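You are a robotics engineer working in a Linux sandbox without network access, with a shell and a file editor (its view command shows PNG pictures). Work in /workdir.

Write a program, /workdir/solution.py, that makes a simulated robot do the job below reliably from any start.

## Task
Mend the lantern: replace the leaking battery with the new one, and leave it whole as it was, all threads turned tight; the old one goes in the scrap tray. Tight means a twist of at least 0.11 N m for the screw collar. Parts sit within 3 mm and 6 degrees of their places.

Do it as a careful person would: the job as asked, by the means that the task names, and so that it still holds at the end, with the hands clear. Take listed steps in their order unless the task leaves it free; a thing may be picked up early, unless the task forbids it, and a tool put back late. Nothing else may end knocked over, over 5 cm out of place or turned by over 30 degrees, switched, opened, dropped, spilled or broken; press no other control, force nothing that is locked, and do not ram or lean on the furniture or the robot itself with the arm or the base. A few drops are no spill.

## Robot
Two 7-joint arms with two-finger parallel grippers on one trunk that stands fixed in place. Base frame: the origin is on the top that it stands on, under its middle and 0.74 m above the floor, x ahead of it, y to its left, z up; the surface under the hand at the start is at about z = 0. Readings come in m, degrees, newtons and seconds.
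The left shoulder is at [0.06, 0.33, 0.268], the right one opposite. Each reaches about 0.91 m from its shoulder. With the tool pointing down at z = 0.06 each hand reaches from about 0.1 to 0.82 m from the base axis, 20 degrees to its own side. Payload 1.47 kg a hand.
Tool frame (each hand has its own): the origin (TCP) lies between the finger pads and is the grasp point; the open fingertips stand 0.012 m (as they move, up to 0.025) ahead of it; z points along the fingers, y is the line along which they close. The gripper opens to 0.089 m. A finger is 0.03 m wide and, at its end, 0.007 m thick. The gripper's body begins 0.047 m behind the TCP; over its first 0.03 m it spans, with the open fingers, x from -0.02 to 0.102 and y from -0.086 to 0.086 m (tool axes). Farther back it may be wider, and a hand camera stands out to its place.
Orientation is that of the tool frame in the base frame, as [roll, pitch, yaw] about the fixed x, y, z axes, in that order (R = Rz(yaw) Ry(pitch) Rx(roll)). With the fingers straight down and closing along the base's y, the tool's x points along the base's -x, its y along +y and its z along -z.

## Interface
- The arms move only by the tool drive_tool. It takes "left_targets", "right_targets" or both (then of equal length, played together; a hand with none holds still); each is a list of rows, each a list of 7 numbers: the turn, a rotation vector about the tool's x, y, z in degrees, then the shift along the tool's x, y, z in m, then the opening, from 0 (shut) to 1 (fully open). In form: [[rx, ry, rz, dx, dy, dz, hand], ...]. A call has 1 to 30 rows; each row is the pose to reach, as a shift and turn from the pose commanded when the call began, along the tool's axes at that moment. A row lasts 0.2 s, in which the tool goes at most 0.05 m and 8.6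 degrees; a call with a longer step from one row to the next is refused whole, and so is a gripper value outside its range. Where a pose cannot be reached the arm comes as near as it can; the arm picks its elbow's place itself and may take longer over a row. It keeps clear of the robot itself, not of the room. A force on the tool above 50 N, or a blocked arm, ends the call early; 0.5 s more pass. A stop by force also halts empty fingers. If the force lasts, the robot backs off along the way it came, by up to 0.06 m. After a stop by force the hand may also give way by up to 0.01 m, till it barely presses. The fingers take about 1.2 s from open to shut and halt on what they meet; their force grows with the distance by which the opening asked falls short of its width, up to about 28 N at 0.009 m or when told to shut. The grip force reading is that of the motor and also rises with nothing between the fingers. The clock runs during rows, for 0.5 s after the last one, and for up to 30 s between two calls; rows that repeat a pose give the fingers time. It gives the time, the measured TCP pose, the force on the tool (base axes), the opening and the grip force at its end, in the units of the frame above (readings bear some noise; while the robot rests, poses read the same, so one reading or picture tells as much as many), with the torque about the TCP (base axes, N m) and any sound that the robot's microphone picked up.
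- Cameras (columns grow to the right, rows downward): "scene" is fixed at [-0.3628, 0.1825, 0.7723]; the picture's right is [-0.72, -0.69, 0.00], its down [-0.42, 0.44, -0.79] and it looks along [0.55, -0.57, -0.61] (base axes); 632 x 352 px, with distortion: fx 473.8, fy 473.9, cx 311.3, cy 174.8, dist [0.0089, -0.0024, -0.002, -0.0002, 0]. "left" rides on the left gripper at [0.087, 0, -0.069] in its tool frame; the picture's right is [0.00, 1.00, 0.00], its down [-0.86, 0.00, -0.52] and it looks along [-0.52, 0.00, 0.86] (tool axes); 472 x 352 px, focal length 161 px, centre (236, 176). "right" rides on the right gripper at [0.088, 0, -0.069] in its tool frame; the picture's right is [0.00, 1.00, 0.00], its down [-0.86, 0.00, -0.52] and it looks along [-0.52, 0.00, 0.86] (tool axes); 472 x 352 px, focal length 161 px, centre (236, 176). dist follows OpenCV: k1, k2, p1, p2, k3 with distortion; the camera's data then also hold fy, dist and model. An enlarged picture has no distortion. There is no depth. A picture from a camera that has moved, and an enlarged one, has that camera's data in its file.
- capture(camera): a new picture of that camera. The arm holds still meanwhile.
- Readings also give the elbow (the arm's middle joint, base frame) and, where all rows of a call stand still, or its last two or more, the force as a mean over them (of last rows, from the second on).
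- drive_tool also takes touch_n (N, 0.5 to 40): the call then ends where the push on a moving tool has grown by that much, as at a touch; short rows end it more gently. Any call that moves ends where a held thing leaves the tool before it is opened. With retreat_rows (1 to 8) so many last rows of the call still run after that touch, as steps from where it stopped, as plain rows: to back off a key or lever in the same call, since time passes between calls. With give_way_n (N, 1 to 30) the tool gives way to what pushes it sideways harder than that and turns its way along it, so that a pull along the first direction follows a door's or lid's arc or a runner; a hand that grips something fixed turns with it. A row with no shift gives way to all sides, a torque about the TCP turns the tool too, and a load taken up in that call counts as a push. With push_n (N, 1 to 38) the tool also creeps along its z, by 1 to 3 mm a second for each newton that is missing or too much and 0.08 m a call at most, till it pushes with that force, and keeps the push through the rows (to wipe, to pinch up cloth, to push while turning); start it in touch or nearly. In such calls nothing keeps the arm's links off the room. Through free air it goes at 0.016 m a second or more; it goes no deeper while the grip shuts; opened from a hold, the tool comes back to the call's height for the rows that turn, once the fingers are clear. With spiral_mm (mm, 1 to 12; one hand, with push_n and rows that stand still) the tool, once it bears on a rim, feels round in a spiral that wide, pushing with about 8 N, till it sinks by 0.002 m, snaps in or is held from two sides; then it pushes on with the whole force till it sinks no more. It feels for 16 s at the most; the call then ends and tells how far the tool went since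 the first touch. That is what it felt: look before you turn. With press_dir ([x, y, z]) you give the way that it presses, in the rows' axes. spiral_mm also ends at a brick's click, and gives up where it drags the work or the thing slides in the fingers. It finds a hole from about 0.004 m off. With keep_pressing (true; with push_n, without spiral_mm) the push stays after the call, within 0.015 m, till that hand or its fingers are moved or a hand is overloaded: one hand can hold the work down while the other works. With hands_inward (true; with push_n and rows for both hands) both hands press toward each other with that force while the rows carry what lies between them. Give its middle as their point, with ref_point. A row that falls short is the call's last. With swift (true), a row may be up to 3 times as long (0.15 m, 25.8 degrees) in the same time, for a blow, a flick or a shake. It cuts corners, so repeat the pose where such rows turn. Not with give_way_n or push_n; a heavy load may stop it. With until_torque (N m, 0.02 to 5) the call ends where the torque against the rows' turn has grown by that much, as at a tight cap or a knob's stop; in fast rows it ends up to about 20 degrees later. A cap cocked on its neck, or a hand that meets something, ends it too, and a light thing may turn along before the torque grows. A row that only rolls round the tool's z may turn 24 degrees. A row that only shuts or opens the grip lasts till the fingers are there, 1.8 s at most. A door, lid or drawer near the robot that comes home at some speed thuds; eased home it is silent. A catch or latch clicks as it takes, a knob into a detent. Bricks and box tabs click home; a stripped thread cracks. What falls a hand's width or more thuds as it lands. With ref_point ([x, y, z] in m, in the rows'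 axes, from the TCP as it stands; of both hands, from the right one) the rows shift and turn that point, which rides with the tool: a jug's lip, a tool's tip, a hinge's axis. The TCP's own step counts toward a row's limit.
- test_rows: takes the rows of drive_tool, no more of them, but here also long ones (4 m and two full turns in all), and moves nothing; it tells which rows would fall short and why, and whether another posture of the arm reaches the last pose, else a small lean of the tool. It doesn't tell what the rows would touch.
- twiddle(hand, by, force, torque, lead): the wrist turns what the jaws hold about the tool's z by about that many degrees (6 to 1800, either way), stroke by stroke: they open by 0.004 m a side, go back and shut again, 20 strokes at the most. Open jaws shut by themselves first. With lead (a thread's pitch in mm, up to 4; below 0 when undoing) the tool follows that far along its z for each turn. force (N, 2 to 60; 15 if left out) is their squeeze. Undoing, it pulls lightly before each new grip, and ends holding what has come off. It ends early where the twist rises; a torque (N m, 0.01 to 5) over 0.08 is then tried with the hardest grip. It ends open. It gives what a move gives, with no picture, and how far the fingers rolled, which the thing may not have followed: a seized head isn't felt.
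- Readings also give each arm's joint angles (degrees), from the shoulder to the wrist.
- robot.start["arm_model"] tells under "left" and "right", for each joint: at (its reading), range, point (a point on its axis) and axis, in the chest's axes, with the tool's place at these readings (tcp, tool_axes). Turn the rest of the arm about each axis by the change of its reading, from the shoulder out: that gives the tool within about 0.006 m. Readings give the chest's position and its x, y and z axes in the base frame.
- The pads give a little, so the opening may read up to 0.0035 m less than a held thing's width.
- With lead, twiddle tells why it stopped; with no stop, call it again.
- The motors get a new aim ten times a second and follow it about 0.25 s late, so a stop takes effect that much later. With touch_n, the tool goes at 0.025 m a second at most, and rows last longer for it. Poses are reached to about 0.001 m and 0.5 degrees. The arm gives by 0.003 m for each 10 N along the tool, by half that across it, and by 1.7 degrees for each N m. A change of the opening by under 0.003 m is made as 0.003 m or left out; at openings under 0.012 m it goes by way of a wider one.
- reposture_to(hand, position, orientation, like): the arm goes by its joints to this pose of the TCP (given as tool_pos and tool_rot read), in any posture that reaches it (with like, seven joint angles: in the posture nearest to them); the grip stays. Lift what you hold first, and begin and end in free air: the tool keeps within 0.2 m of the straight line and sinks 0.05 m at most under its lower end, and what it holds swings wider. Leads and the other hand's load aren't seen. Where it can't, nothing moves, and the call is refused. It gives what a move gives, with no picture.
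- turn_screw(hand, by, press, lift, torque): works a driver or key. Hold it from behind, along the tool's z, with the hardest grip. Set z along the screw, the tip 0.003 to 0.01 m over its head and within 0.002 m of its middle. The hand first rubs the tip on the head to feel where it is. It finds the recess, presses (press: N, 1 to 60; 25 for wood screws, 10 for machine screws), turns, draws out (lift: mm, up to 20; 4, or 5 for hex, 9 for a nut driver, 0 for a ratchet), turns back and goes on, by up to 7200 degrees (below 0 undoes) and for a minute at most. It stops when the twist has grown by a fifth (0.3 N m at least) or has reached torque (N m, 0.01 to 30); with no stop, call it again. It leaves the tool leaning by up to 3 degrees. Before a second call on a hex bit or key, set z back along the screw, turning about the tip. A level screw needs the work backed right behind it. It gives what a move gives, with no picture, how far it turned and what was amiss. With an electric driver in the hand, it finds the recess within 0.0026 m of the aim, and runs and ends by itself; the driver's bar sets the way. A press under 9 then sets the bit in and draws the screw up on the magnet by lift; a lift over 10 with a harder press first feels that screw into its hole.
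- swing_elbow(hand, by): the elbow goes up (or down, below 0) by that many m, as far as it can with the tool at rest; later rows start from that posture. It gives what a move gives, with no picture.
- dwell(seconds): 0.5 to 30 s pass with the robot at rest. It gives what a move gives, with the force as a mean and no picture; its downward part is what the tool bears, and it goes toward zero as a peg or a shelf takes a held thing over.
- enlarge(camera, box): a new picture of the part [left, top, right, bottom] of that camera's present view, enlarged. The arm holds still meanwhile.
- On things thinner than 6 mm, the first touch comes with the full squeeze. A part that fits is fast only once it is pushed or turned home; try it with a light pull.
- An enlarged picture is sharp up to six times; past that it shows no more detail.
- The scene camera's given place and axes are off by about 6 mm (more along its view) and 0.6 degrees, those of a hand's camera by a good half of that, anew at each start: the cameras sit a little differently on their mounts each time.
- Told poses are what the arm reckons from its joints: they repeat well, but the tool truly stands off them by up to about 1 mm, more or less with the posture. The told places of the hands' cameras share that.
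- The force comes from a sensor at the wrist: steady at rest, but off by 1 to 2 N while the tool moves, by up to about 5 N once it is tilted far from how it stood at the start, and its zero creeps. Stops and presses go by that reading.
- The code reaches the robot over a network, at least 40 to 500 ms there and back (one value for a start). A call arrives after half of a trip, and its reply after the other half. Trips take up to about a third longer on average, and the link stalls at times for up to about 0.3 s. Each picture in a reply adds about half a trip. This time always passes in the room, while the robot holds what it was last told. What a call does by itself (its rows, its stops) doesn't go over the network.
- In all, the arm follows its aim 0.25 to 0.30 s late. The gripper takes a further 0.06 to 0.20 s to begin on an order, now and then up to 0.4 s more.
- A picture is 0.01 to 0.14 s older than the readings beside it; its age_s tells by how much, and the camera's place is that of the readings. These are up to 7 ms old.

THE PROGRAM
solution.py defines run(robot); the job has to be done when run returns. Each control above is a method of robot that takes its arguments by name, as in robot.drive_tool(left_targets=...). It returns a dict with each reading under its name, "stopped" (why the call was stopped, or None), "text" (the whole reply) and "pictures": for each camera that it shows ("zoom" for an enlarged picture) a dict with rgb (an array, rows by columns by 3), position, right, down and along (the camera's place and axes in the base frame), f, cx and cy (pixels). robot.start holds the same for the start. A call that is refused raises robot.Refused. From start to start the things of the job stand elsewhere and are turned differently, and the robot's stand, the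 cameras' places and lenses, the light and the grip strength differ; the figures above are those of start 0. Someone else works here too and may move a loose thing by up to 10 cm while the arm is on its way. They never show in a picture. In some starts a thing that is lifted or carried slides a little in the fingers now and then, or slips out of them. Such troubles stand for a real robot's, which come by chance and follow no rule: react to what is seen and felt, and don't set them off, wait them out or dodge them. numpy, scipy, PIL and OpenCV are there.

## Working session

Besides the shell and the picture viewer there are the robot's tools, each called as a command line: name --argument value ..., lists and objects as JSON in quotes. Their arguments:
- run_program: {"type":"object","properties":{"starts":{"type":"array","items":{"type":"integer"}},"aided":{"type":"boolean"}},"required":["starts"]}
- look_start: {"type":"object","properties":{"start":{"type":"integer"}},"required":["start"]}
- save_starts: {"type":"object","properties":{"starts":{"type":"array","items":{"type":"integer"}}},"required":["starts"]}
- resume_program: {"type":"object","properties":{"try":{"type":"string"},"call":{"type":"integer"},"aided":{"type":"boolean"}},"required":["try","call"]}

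Start 0 reads:
time_s: 0.0
left_tool_pos: [0.4624, -0.0195, 0.2497]
left_tool_rot: [-180.0, 0.0, -180.0]
left_contact_force: [-0.1, -0.1, 0.0]
left_ft_torque: [0.01, -0.01, 0.0]
left_opening: 0.0888
left_grip_force: 0.2
left_joint angles: [32.4, 11.5, 9.5, 99.3, -2.0, 69.4, -137.6]
left_elbow: [0.1479, 0.264, 0.5449]
right_tool_pos: [0.4341, -0.3305, 0.249]
right_tool_rot: [179.9, 0.0, 179.9]
right_contact_force: [0.0, 0.0, 0.1]
right_ft_torque: [0.0, 0.0, 0.0]
right_opening: 0.0888
right_grip_force: 0.1
right_joint angles: [87.5, -61.8, -60.5, 128.1, -50.1, 92.8, -135.7]
right_elbow: [0.0949, -0.5781, 0.4291]
chest position: [-0.0002, -0.0001, 0.2679]
chest axes: [[1.0, 0.0, 0.0], [0.0, 1.0, 0.0], [0.0, 0.0, 1.0]]
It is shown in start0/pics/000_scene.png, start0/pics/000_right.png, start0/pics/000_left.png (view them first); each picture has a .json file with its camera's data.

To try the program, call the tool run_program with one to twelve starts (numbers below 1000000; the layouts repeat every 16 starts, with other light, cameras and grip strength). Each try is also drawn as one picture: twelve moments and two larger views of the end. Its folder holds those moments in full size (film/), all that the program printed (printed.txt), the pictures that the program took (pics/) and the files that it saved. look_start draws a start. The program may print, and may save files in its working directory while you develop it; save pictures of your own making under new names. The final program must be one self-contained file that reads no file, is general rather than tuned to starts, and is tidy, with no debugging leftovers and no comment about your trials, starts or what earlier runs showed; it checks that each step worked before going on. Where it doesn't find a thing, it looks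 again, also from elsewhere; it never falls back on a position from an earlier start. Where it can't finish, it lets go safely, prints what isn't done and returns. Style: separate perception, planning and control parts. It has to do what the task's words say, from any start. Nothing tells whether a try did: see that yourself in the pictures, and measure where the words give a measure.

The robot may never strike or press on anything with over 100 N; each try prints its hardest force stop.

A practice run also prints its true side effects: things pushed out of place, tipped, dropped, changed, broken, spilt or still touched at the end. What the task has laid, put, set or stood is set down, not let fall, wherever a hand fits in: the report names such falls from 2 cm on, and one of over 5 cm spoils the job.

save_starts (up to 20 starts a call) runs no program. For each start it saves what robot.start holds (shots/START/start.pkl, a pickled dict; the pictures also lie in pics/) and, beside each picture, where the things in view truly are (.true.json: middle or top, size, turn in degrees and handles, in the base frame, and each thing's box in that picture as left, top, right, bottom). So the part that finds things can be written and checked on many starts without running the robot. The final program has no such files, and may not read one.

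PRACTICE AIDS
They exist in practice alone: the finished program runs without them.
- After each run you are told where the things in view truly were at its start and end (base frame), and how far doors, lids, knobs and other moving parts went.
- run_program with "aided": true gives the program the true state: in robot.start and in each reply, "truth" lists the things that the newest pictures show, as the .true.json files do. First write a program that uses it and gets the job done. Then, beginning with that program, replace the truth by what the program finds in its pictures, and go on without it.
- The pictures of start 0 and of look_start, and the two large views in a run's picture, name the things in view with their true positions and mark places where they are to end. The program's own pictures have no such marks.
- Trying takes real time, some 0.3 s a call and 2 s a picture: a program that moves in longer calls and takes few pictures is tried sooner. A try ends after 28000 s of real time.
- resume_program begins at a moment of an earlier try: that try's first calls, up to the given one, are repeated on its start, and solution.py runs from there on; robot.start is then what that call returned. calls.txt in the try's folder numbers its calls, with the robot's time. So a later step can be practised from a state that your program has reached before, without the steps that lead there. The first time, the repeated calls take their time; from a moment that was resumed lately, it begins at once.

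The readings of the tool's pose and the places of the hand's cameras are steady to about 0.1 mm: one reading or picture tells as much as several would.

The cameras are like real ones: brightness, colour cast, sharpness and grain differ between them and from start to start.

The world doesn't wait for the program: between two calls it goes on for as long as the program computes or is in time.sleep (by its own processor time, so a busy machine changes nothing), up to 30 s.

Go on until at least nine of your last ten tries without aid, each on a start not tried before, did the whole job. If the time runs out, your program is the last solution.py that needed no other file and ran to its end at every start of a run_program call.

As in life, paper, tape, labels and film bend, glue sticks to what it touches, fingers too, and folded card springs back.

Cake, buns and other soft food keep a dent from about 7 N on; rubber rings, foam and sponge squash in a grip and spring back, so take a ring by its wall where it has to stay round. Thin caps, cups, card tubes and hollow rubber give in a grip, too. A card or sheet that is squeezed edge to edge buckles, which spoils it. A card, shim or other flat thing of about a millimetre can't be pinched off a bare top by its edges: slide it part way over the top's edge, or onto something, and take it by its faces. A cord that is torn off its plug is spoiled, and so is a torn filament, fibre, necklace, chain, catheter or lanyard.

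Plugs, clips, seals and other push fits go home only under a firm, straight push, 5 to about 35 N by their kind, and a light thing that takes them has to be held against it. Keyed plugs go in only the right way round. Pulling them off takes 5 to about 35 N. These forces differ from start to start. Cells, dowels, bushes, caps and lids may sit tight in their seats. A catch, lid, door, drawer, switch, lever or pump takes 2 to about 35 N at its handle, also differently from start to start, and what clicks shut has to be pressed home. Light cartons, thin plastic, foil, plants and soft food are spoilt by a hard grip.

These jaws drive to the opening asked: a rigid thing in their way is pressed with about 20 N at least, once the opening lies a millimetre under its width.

```bash
cd /workdir; ls -laR . | head -50; cat start0/pics/*.json; nproc; python3 -V; pip list 2>/dev/null
```

```text
.:
total 16
drwxr-xr-x  4 agent agent 4096 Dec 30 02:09 .
drwxr-xr-x 22 root  root  4096 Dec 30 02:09 ..
drwxr-xr-x  2 agent agent 4096 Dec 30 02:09 pics
drwxr-xr-x  3 agent agent 4096 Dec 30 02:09 start0

./pics:
total 8
drwxr-xr-x 2 agent agent 4096 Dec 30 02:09 .
drwxr-xr-x 4 agent agent 4096 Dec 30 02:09 ..

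./start0:
total 12
drwxr-xr-x 3 agent agent 4096 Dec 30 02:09 .
drwxr-xr-x 4 agent agent 4096 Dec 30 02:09 ..
drwxr-xr-x 2 agent agent 4096 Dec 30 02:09 pics

./start0/pics:
total 724
drwxr-xr-x 2 agent agent   4096 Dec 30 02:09 .
drwxr-xr-x 3 agent agent   4096 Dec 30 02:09 ..
-rw-r--r-- 1 agent agent    190 Jan  1  1970 000_left.json
-rw-r--r-- 1 agent agent 163676 Jan  1  1970 000_left.png
-rw-r--r-- 1 agent agent    196 Jan  1  1970 000_right.json
-rw-r--r-- 1 agent agent 241370 Jan  1  1970 000_right.png
-rw-r--r-- 1 agent agent    277 Jan  1  1970 000_scene.json
-rw-r--r-- 1 agent agent 314057 Jan  1  1970 000_scene.png
{"position": [0.3764, -0.0184, 0.3197], "right": [0.0, 1.0, 0.001], "down": [0.856, -0.0006, 0.5171], "along": [0.5171, 0.0008, -0.856], "f": 161.0, "cx": 236.0, "cy": 176.0, "age_s": 0.024}{"position": [0.3463, -0.3301, 0.3175], "right": [0.0019, 1.0, 0.0025], "down": [0.8565, -0.0028, 0.5162], "along": [0.5162, 0.0011, -0.8565], "f": 161.0, "cx": 236.0, "cy": 176.0, "age_s": 0.021}{"position": [-0.3628, 0.1825, 0.7723], "right": [-0.7228, -0.6911, 0.0], "down": [-0.4197, 0.439, -0.7945], "along": [0.549, -0.5742, -0.6073], "f": 473.8, "cx": 311.3, "cy": 174.8, "fy": 473.9, "dist": [0.0089, -0.0024, -0.002, -0.0002, 0], "model": "radial", "age_s": 0.094}2
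Python 3.13.15
```

View /workdir/start0/pics/000_scene.png

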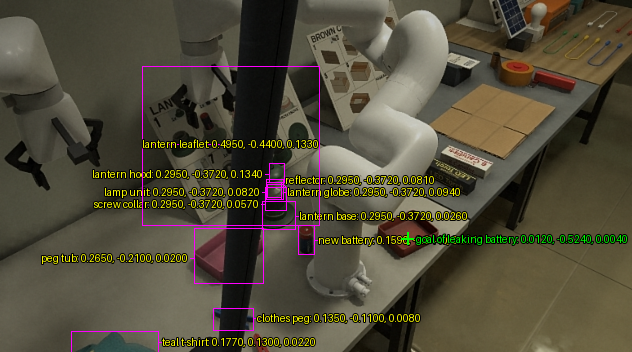

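View /workdir/start0/pics/000_right.png

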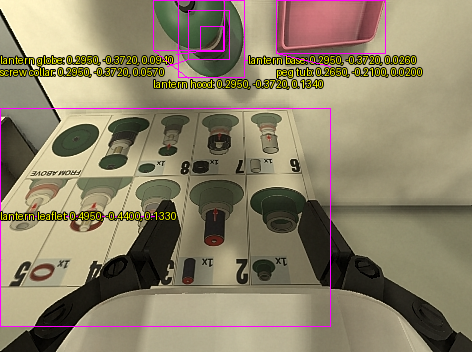

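View /workdir/start0/pics/000_left.png

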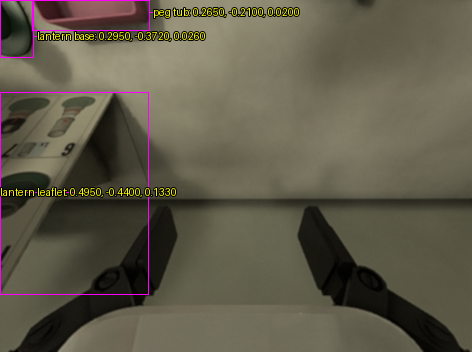

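save_starts --starts '[0,1,2,3,4,5,6,7,8,9,10,11,12,13,14,15]'

```text
shots/0: start.pkl, pics/000_scene.true.json, pics/000_right.true.json, pics/000_left.true.json
shots/1: start.pkl, pics/000_scene.true.json, pics/000_right.true.json, pics/000_left.true.json
shots/2: start.pkl, pics/000_scene.true.json, pics/000_right.true.json, pics/000_left.true.json
shots/3: start.pkl, pics/000_scene.true.json, pics/000_right.true.json, pics/000_left.true.json
shots/4: start.pkl, pics/000_scene.true.json, pics/000_right.true.json, pics/000_left.true.json
shots/5: start.pkl, pics/000_scene.true.json, pics/000_right.true.json, pics/000_left.true.json
shots/6: start.pkl, pics/000_scene.true.json, pics/000_right.true.json, pics/000_left.true.json
shots/7: start.pkl, pics/000_scene.true.json, pics/000_right.true.json, pics/000_left.true.json
shots/8: start.pkl, pics/000_scene.true.json, pics/000_right.true.json, pics/000_left.true.json
shots/9: start.pkl, pics/000_scene.true.json, pics/000_right.true.json, pics/000_left.true.json
shots/10: start.pkl, pics/000_scene.true.json, pics/000_right.true.json, pics/000_left.true.json
shots/11: start.pkl, pics/000_scene.true.json, pics/000_right.true.json, pics/000_left.true.json
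shots/12: start.pkl, pics/000_scene.true.json, pics/000_right.true.json, pics/000_left.true.json
shots/13: start.pkl, pics/000_scene.true.json, pics/000_right.true.json, pics/000_left.true.json
shots/14: start.pkl, pics/000_scene.true.json, pics/000_right.true.json, pics/000_left.true.json
shots/15: start.pkl, pics/000_scene.true.json, pics/000_right.true.json, pics/000_left.true.json
```

look_start --start 1

```text
time_s: 0.0
left_tool_pos: [0.4564, -0.0743, 0.2276]
left_tool_rot: [179.9, 0.0, -179.9]
left_contact_force: [-0.1, 0.0, -0.1]
left_ft_torque: [0.0, -0.01, 0.0]
left_opening: 0.0887
left_grip_force: 0.1
left_joint angles: [42.9, 18.7, 3.2, 92.9, -1.1, 68.5, -133.6]
left_elbow: [0.1631, 0.2302, 0.5288]
right_tool_pos: [0.0685, -0.7307, 0.2511]
right_tool_rot: [-179.9, 0.0, 180.0]
right_contact_force: [0.2, 0.1, 0.0]
right_ft_torque: [-0.02, 0.03, 0.0]
right_opening: 0.0887
right_grip_force: 0.0
right_joint angles: [-88.3, -14.1, -0.5, 127.8, -0.1, 66.1, 91.2]
right_elbow: [0.0591, -0.3099, 0.565]
chest position: [0.0, 0.0001, 0.2681]
chest axes: [[1.0, 0.0004, 0.0], [-0.0004, 1.0, 0.0], [0.0, 0.0, 1.0]]
pictures: runs/002_start1/pics/000_scene.png, runs/002_start1/pics/000_right.png, runs/002_start1/pics/000_left.png
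```

```bash
cd /workdir; ls -R shots/0 runs; cat shots/0/pics/*.true.json; python3 -c "
import pickle
d=pickle.load(open('shots/0/start.pkl','rb'))
for k,v in d.items():
    if k=='pictures':
        for c,p in v.items(): print(c,{a:(b if a!='rgb' else b.shape) for a,b in p.items()})
    else: print(k,repr(v))
"
```

```text
runs:
002_start1

runs/002_start1:
pics

runs/002_start1/pics:
000_left.json
000_left.png
000_right.json
000_right.png
000_scene.json
000_scene.png

shots/0:
pics
start.pkl

shots/0/pics:
000_left.json
000_left.png
000_left.true.json
000_right.json
000_right.png
000_right.true.json
000_scene.json
000_scene.png
000_scene.true.json
{"time_s": 0.0, "things": [{"name": "lantern base", "centre": [0.295, -0.372, 0.026], "size": [0.102, 0.102, 0.052], "yaw": -124.0, "tilt": 0, "foot_top_z": [0.0, 0.052], "box": [0, 0, 33, 57]}, {"name": "new battery", "centre": [0.159, -0.344, 0.031], "size": [0.033, 0.033, 0.061], "yaw": 20.0, "tilt": 0, "foot_top_z": [0.0, 0.061]}, {"name": "lamp unit", "centre": [0.295, -0.372, 0.082], "size": [0.051, 0.051, 0.059], "yaw": -124.0, "tilt": 0, "foot_top_z": [0.052, 0.111]}, {"name": "reflector", "centre": [0.295, -0.372, 0.081], "size": [0.041, 0.041, 0.013], "yaw": -124.0, "tilt": 0, "foot_top_z": [0.074, 0.087]}, {"name": "lantern globe", "centre": [0.295, -0.372, 0.094], "size": [0.051, 0.051, 0.062], "yaw": -124.0, "tilt": 0, "foot_top_z": [0.063, 0.125]}, {"name": "screw collar", "centre": [0.295, -0.372, 0.057], "size": [0.059, 0.059, 0.028], "yaw": -124.0, "tilt": 0, "foot_top_z": [0.043, 0.071]}, {"name": "lantern hood", "centre": [0.295, -0.372, 0.134], "size": [0.059, 0.059, 0.032], "yaw": -124.0, "tilt": 0, "foot_top_z": [0.118, 0.15]}, {"name": "scrap tray", "top": [0.012, -0.524, 0.004], "size": [0.1, 0.08],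 "yaw": 75.0}, {"name": "lantern leaflet", "centre": [0.495, -0.44, 0.133], "size": [0.42, 0.193, 0.265], "yaw": -89.0, "tilt": 0, "foot_top_z": [0.0, 0.265], "box": [0, 92, 148, 294]}, {"name": "peg tub", "centre": [0.265, -0.21, 0.02], "size": [0.125, 0.09, 0.04], "yaw": -86.0, "tilt": 0, "foot_top_z": [0.0, 0.04], "box": [32, 0, 149, 30]}, {"name": "teal t-shirt", "centre": [0.177, 0.13, 0.022], "corners": [[0.066, 0.112, 0.015], [0.18, 0.035, 0.017], [0.283, 0.161, 0.01], [0.121, 0.246, 0.005]], "top_z": 0.065, "own_corners": [[0.126, 0.107, 0.003], [0.181, 0.136, 0.002], [0.209, 0.068, 0.001], [0.133, 0.245, 0.002]], "lies_open": 0.22, "neck": [0.222, 0.165, 0.002]}, {"name": "clothes peg", "centre": [0.135, -0.11, 0.008], "size": [0.08, 0.022, 0.016], "yaw": 22.0, "tilt": 0, "foot_top_z": [0.0, 0.016]}]}{"time_s": 0.0, "things": [{"name": "lantern base", "centre": [0.295, -0.372, 0.026], "size": [0.102, 0.102, 0.052], "yaw": -124.0, "tilt": 0, "foot_top_z": [0.0, 0.052], "box": [178, 0, 244, 77]}, {"name": "new battery", "centre": [0.159, -0.344, 0.031], "size": [0.033, 0.033, 0.061], "yaw": 20.0, "tilt": 0, "foot_top_z": [0.0, 0.061]}, {"name": "lamp unit", "centre": [0.295, -0.372, 0.082], "size": [0.051, 0.051, 0.059], "yaw": -124.0, "tilt": 0, "foot_top_z": [0.052, 0.111]}, {"name": "reflector", "centre": [0.295, -0.372, 0.081], "size": [0.041, 0.041, 0.013], "yaw": -124.0, "tilt": 0, "foot_top_z": [0.074, 0.087]}, {"name": "lantern globe", "centre": [0.295, -0.372, 0.094], "size": [0.051, 0.051, 0.062], "yaw": -124.0, "tilt": 0, "foot_top_z": [0.063, 0.125], "box": [200, 26, 223, 51]}, {"name": "screw collar", "centre": [0.295, -0.372, 0.057], "size": [0.059, 0.059, 0.028], "yaw": -124.0, "tilt": 0, "foot_top_z": [0.043, 0.071], "box": [188, 10, 229, 59]}, {"name":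 "lantern hood", "centre": [0.295, -0.372, 0.134], "size": [0.059, 0.059, 0.032], "yaw": -124.0, "tilt": 0, "foot_top_z": [0.118, 0.15], "box": [153, 0, 224, 50]}, {"name": "scrap tray", "top": [0.012, -0.524, 0.004], "size": [0.1, 0.08], "yaw": 75.0}, {"name": "lantern leaflet", "centre": [0.495, -0.44, 0.133], "size": [0.42, 0.193, 0.265], "yaw": -89.0, "tilt": 0, "foot_top_z": [0.0, 0.265], "box": [0, 108, 330, 326]}, {"name": "peg tub", "centre": [0.265, -0.21, 0.02], "size": [0.125, 0.09, 0.04], "yaw": -86.0, "tilt": 0, "foot_top_z": [0.0, 0.04], "box": [276, 0, 385, 53]}, {"name": "teal t-shirt", "centre": [0.177, 0.13, 0.022], "corners": [[0.066, 0.112, 0.015], [0.18, 0.035, 0.017], [0.283, 0.161, 0.01], [0.121, 0.246, 0.005]], "top_z": 0.065, "own_corners": [[0.126, 0.107, 0.003], [0.181, 0.136, 0.002], [0.209, 0.068, 0.001], [0.133, 0.245, 0.002]], "lies_open": 0.22, "neck": [0.222, 0.165, 0.002]}, {"name": "clothes peg", "centre": [0.135, -0.11, 0.008], "size": [0.08, 0.022, 0.016], "yaw": 22.0, "tilt": 0, "foot_top_z": [0.0, 0.016]}]}{"time_s": 0.0, "things": [{"name": "lantern base", "centre": [0.295, -0.372, 0.026], "size": [0.102, 0.102, 0.052], "yaw": -124.0, "tilt": 0, "foot_top_z": [0.0, 0.052], "box": [262, 201, 295, 229]}, {"name": "new battery", "centre": [0.159, -0.344, 0.031], "size": [0.033, 0.033, 0.061], "yaw": 20.0, "tilt": 0, "foot_top_z": [0.0, 0.061], "box": [298, 225, 314, 254]}, {"name": "lamp unit", "centre": [0.295, -0.372, 0.082], "size": [0.051, 0.051, 0.059], "yaw": -124.0, "tilt": 0, "foot_top_z": [0.052, 0.111], "box": [266, 182, 281, 199]}, {"name": "reflector", "centre": [0.295, -0.372, 0.081], "size": [0.041, 0.041, 0.013], "yaw": -124.0, "tilt": 0, "foot_top_z": [0.074, 0.087], "box": [267, 184, 281, 197]}, {"name": "lantern globe",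 "centre": [0.295, -0.372, 0.094], "size": [0.051, 0.051, 0.062], "yaw": -124.0, "tilt": 0, "foot_top_z": [0.063, 0.125], "box": [266, 179, 283, 199]}, {"name": "screw collar", "centre": [0.295, -0.372, 0.057], "size": [0.059, 0.059, 0.028], "yaw": -124.0, "tilt": 0, "foot_top_z": [0.043, 0.071], "box": [265, 187, 286, 210]}, {"name": "lantern hood", "centre": [0.295, -0.372, 0.134], "size": [0.059, 0.059, 0.032], "yaw": -124.0, "tilt": 0, "foot_top_z": [0.118, 0.15], "box": [269, 163, 284, 182]}, {"name": "scrap tray", "top": [0.012, -0.524, 0.004], "size": [0.1, 0.08], "yaw": 75.0}, {"name": "lantern leaflet", "centre": [0.495, -0.44, 0.133], "size": [0.42, 0.193, 0.265], "yaw": -89.0, "tilt": 0, "foot_top_z": [0.0, 0.265], "box": [142, 66, 319, 225]}, {"name": "peg tub", "centre": [0.265, -0.21, 0.02], "size": [0.125, 0.09, 0.04], "yaw": -86.0, "tilt": 0, "foot_top_z": [0.0, 0.04], "box": [194, 228, 263, 283]}, {"name": "teal t-shirt", "centre": [0.177, 0.13, 0.022], "corners": [[0.066, 0.112, 0.015], [0.18, 0.035, 0.017], [0.283, 0.161, 0.01], [0.121, 0.246, 0.005]], "top_z": 0.065, "own_corners": [[0.126, 0.107, 0.003], [0.181, 0.136, 0.002], [0.209, 0.068, 0.001], [0.133, 0.245, 0.002]], "lies_open": 0.22, "neck": [0.222, 0.165, 0.002], "box": [71, 331, 158, 354]}, {"name": "clothes peg", "centre": [0.135, -0.11, 0.008], "size": [0.08, 0.022, 0.016], "yaw": 22.0, "tilt": 0, "foot_top_z": [0.0, 0.016], "box": [213, 308, 253, 330]}]}stopped None
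text 'time_s: 0.0\nleft_tool_pos: [0.4624, -0.0195, 0.2497]\nleft_tool_rot: [-180.0, 0.0, -180.0]\nleft_contact_force: [-0.1, -0.1, 0.0]\nleft_ft_torque: [0.01, -0.01, 0.0]\nleft_opening: 0.0888\nleft_grip_force: 0.2\nleft_joint angles: [32.4, 11.5, 9.5, 99.3, -2.0, 69.4, -137.6]\nleft_elbow: [0.1479, 0.264, 0.5449]\nright_tool_pos: [0.4341, -0.3305, 0.249]\nright_tool_rot: [179.9, 0.0, 179.9]\nright_contact_force: [0.0, 0.0, 0.1]\nright_ft_torque: [0.0, 0.0, 0.0]\nright_opening: 0.0888\nright_grip_force: 0.1\nright_joint angles: [87.5, -61.8, -60.5, 128.1, -50.1, 92.8, -135.7]\nright_elbow: [0.0949, -0.5781, 0.4291]\nchest position: [-0.0002, -0.0001, 0.2679]\nchest axes: [[1.0, 0.0, 0.0], [0.0, 1.0, 0.0], [0.0, 0.0, 1.0]]'
time_s 0.0
left_tool_pos [0.4624, -0.0195, 0.2497]
left_tool_rot [-180.0, 0.0, -180.0]
left_contact_force [-0.1, -0.1, 0.0]
left_ft_torque [0.01, -0.01, 0.0]
left_opening 0.0888
left_grip_force 0.2
left_joint angles [32.4, 11.5, 9.5, 99.3, -2.0, 69.4, -137.6]
left_elbow [0.1479, 0.264, 0.5449]
right_tool_pos [0.4341, -0.3305, 0.249]
right_tool_rot [179.9, 0.0, 179.9]
right_contact_force [0.0, 0.0, 0.1]
right_ft_torque [0.0, 0.0, 0.0]
right_opening 0.0888
right_grip_force 0.1
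right_joint angles [87.5, -61.8, -60.5, 128.1, -50.1, 92.8, -135.7]
right_elbow [0.0949, -0.5781, 0.4291]
chest position [-0.0002, -0.0001, 0.2679]
chest axes [[1.0, 0.0, 0.0], [0.0, 1.0, 0.0], [0.0, 0.0, 1.0]]
scene {'position': array([-0.3628,  0.1825,  0.7723]), 'right': array([-0.7228, -0.6911,  0.    ]), 'down': array([-0.4197,  0.439 , -0.7945]), 'along': array([ 0.549 , -0.5742, -0.6073]), 'f': 473.8, 'cx': 311.3, 'cy': 174.8, 'fy': 473.9, 'dist': array([ 0.0089, -0.0024, -0.002 , -0.0002,  0.    ]), 'model': 'radial', 'age_s': 0.094, 'rgb': (352, 632, 3)}
right {'position': array([ 0.3463, -0.3301,  0.3175]), 'right': array([0.0019, 1.    , 0.0025]), 'down': array([ 0.8565, -0.0028,  0.5162]), 'along': array([ 0.5162,  0.0011, -0.8565]), 'f': 161.0, 'cx': 236.0, 'cy': 176.0, 'age_s': 0.021, 'rgb': (352, 472, 3)}
left {'position': array([ 0.3764, -0.0184,  0.3197]), 'right': array([0.   , 1.   , 0.001]), 'down': array([ 8.560e-01, -6.000e-04,  5.171e-01]), 'along': array([ 5.171e-01,  8.000e-04, -8.560e-01]), 'f': 161.0, 'cx': 236.0, 'cy': 176.0, 'age_s': 0.024, 'rgb': (352, 472, 3)}
arm_model {'left': {'at': [32.42, 11.51, 9.47, 99.29, -2.01, 69.35, -137.59], 'range': [[-175.0, 175.0], [-116.0, 118.0], [-175.0, 175.0], [-3.0, 181.0], [-175.0, 175.0], [-95.0, 178.0], [-175.0, 175.0]], 'point': [[0.06, 0.33, 0.0], [0.06, 0.33, 0.0], [0.1094, 0.2986, 0.2871], [0.1476, 0.2641, 0.2768], [0.4062, 0.0316, 0.2286], [0.4062, 0.0316, 0.2286], [0.4623, -0.0197, 0.1316]], 'axis': [[0.0, 0.0, -1.0], [0.5362, 0.8441, 0.0], [-0.1685, 0.107, -0.9799], [0.6649, 0.7462, -0.0328], [-0.6909, 0.6312, 0.3525], [0.6745, 0.7383, 0.0], [-0.0001, 0.0001, 1.0]], 'slides': [False, False, False, False, False, False, False], 'tcp': [0.4623, -0.0197, -0.0182], 'tool_axes': [[-1.0, 0.0001, -0.0001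], [0.0001, 1.0, -0.0001], [0.0001, -0.0001, -1.0]]}, 'right': {'at': [87.46, -61.82, -60.5, 128.12, -50.09, 92.83, -135.71], 'range': [[-175.0, 175.0], [-116.0, 118.0], [-175.0, 175.0], [-3.0, 181.0], [-175.0, 175.0], [-95.0, 178.0], [-175.0, 175.0]], 'point': [[0.06, -0.33, 0.0], [0.06, -0.33, 0.0], [0.0486, -0.588, 0.1384], [0.0947, -0.5778, 0.1612], [0.3798, -0.3839, 0.2279], [0.3798, -0.3839, 0.2279], [0.4342, -0.3307, 0.1309]], 'axis': [[0.0, 0.0, 1.0], [-0.999, 0.0443, 0.0], [-0.0391, -0.8806, 0.4722], [-0.4738, 0.4324, 0.7672], [0.7162, 0.6961, 0.0499], [-0.697, 0.7171, 0.0017], [-0.0007, 0.0016, -1.0]], 'slides': [False, False, False, False, False, False, False], 'tcp': [0.4341, -0.3305, -0.0189], 'tool_axes': [[-1.0, 0.0019, 0.0007], [0.0019, 1.0, 0.0016], [-0.0007, 0.0016, -1.0]]}}
```

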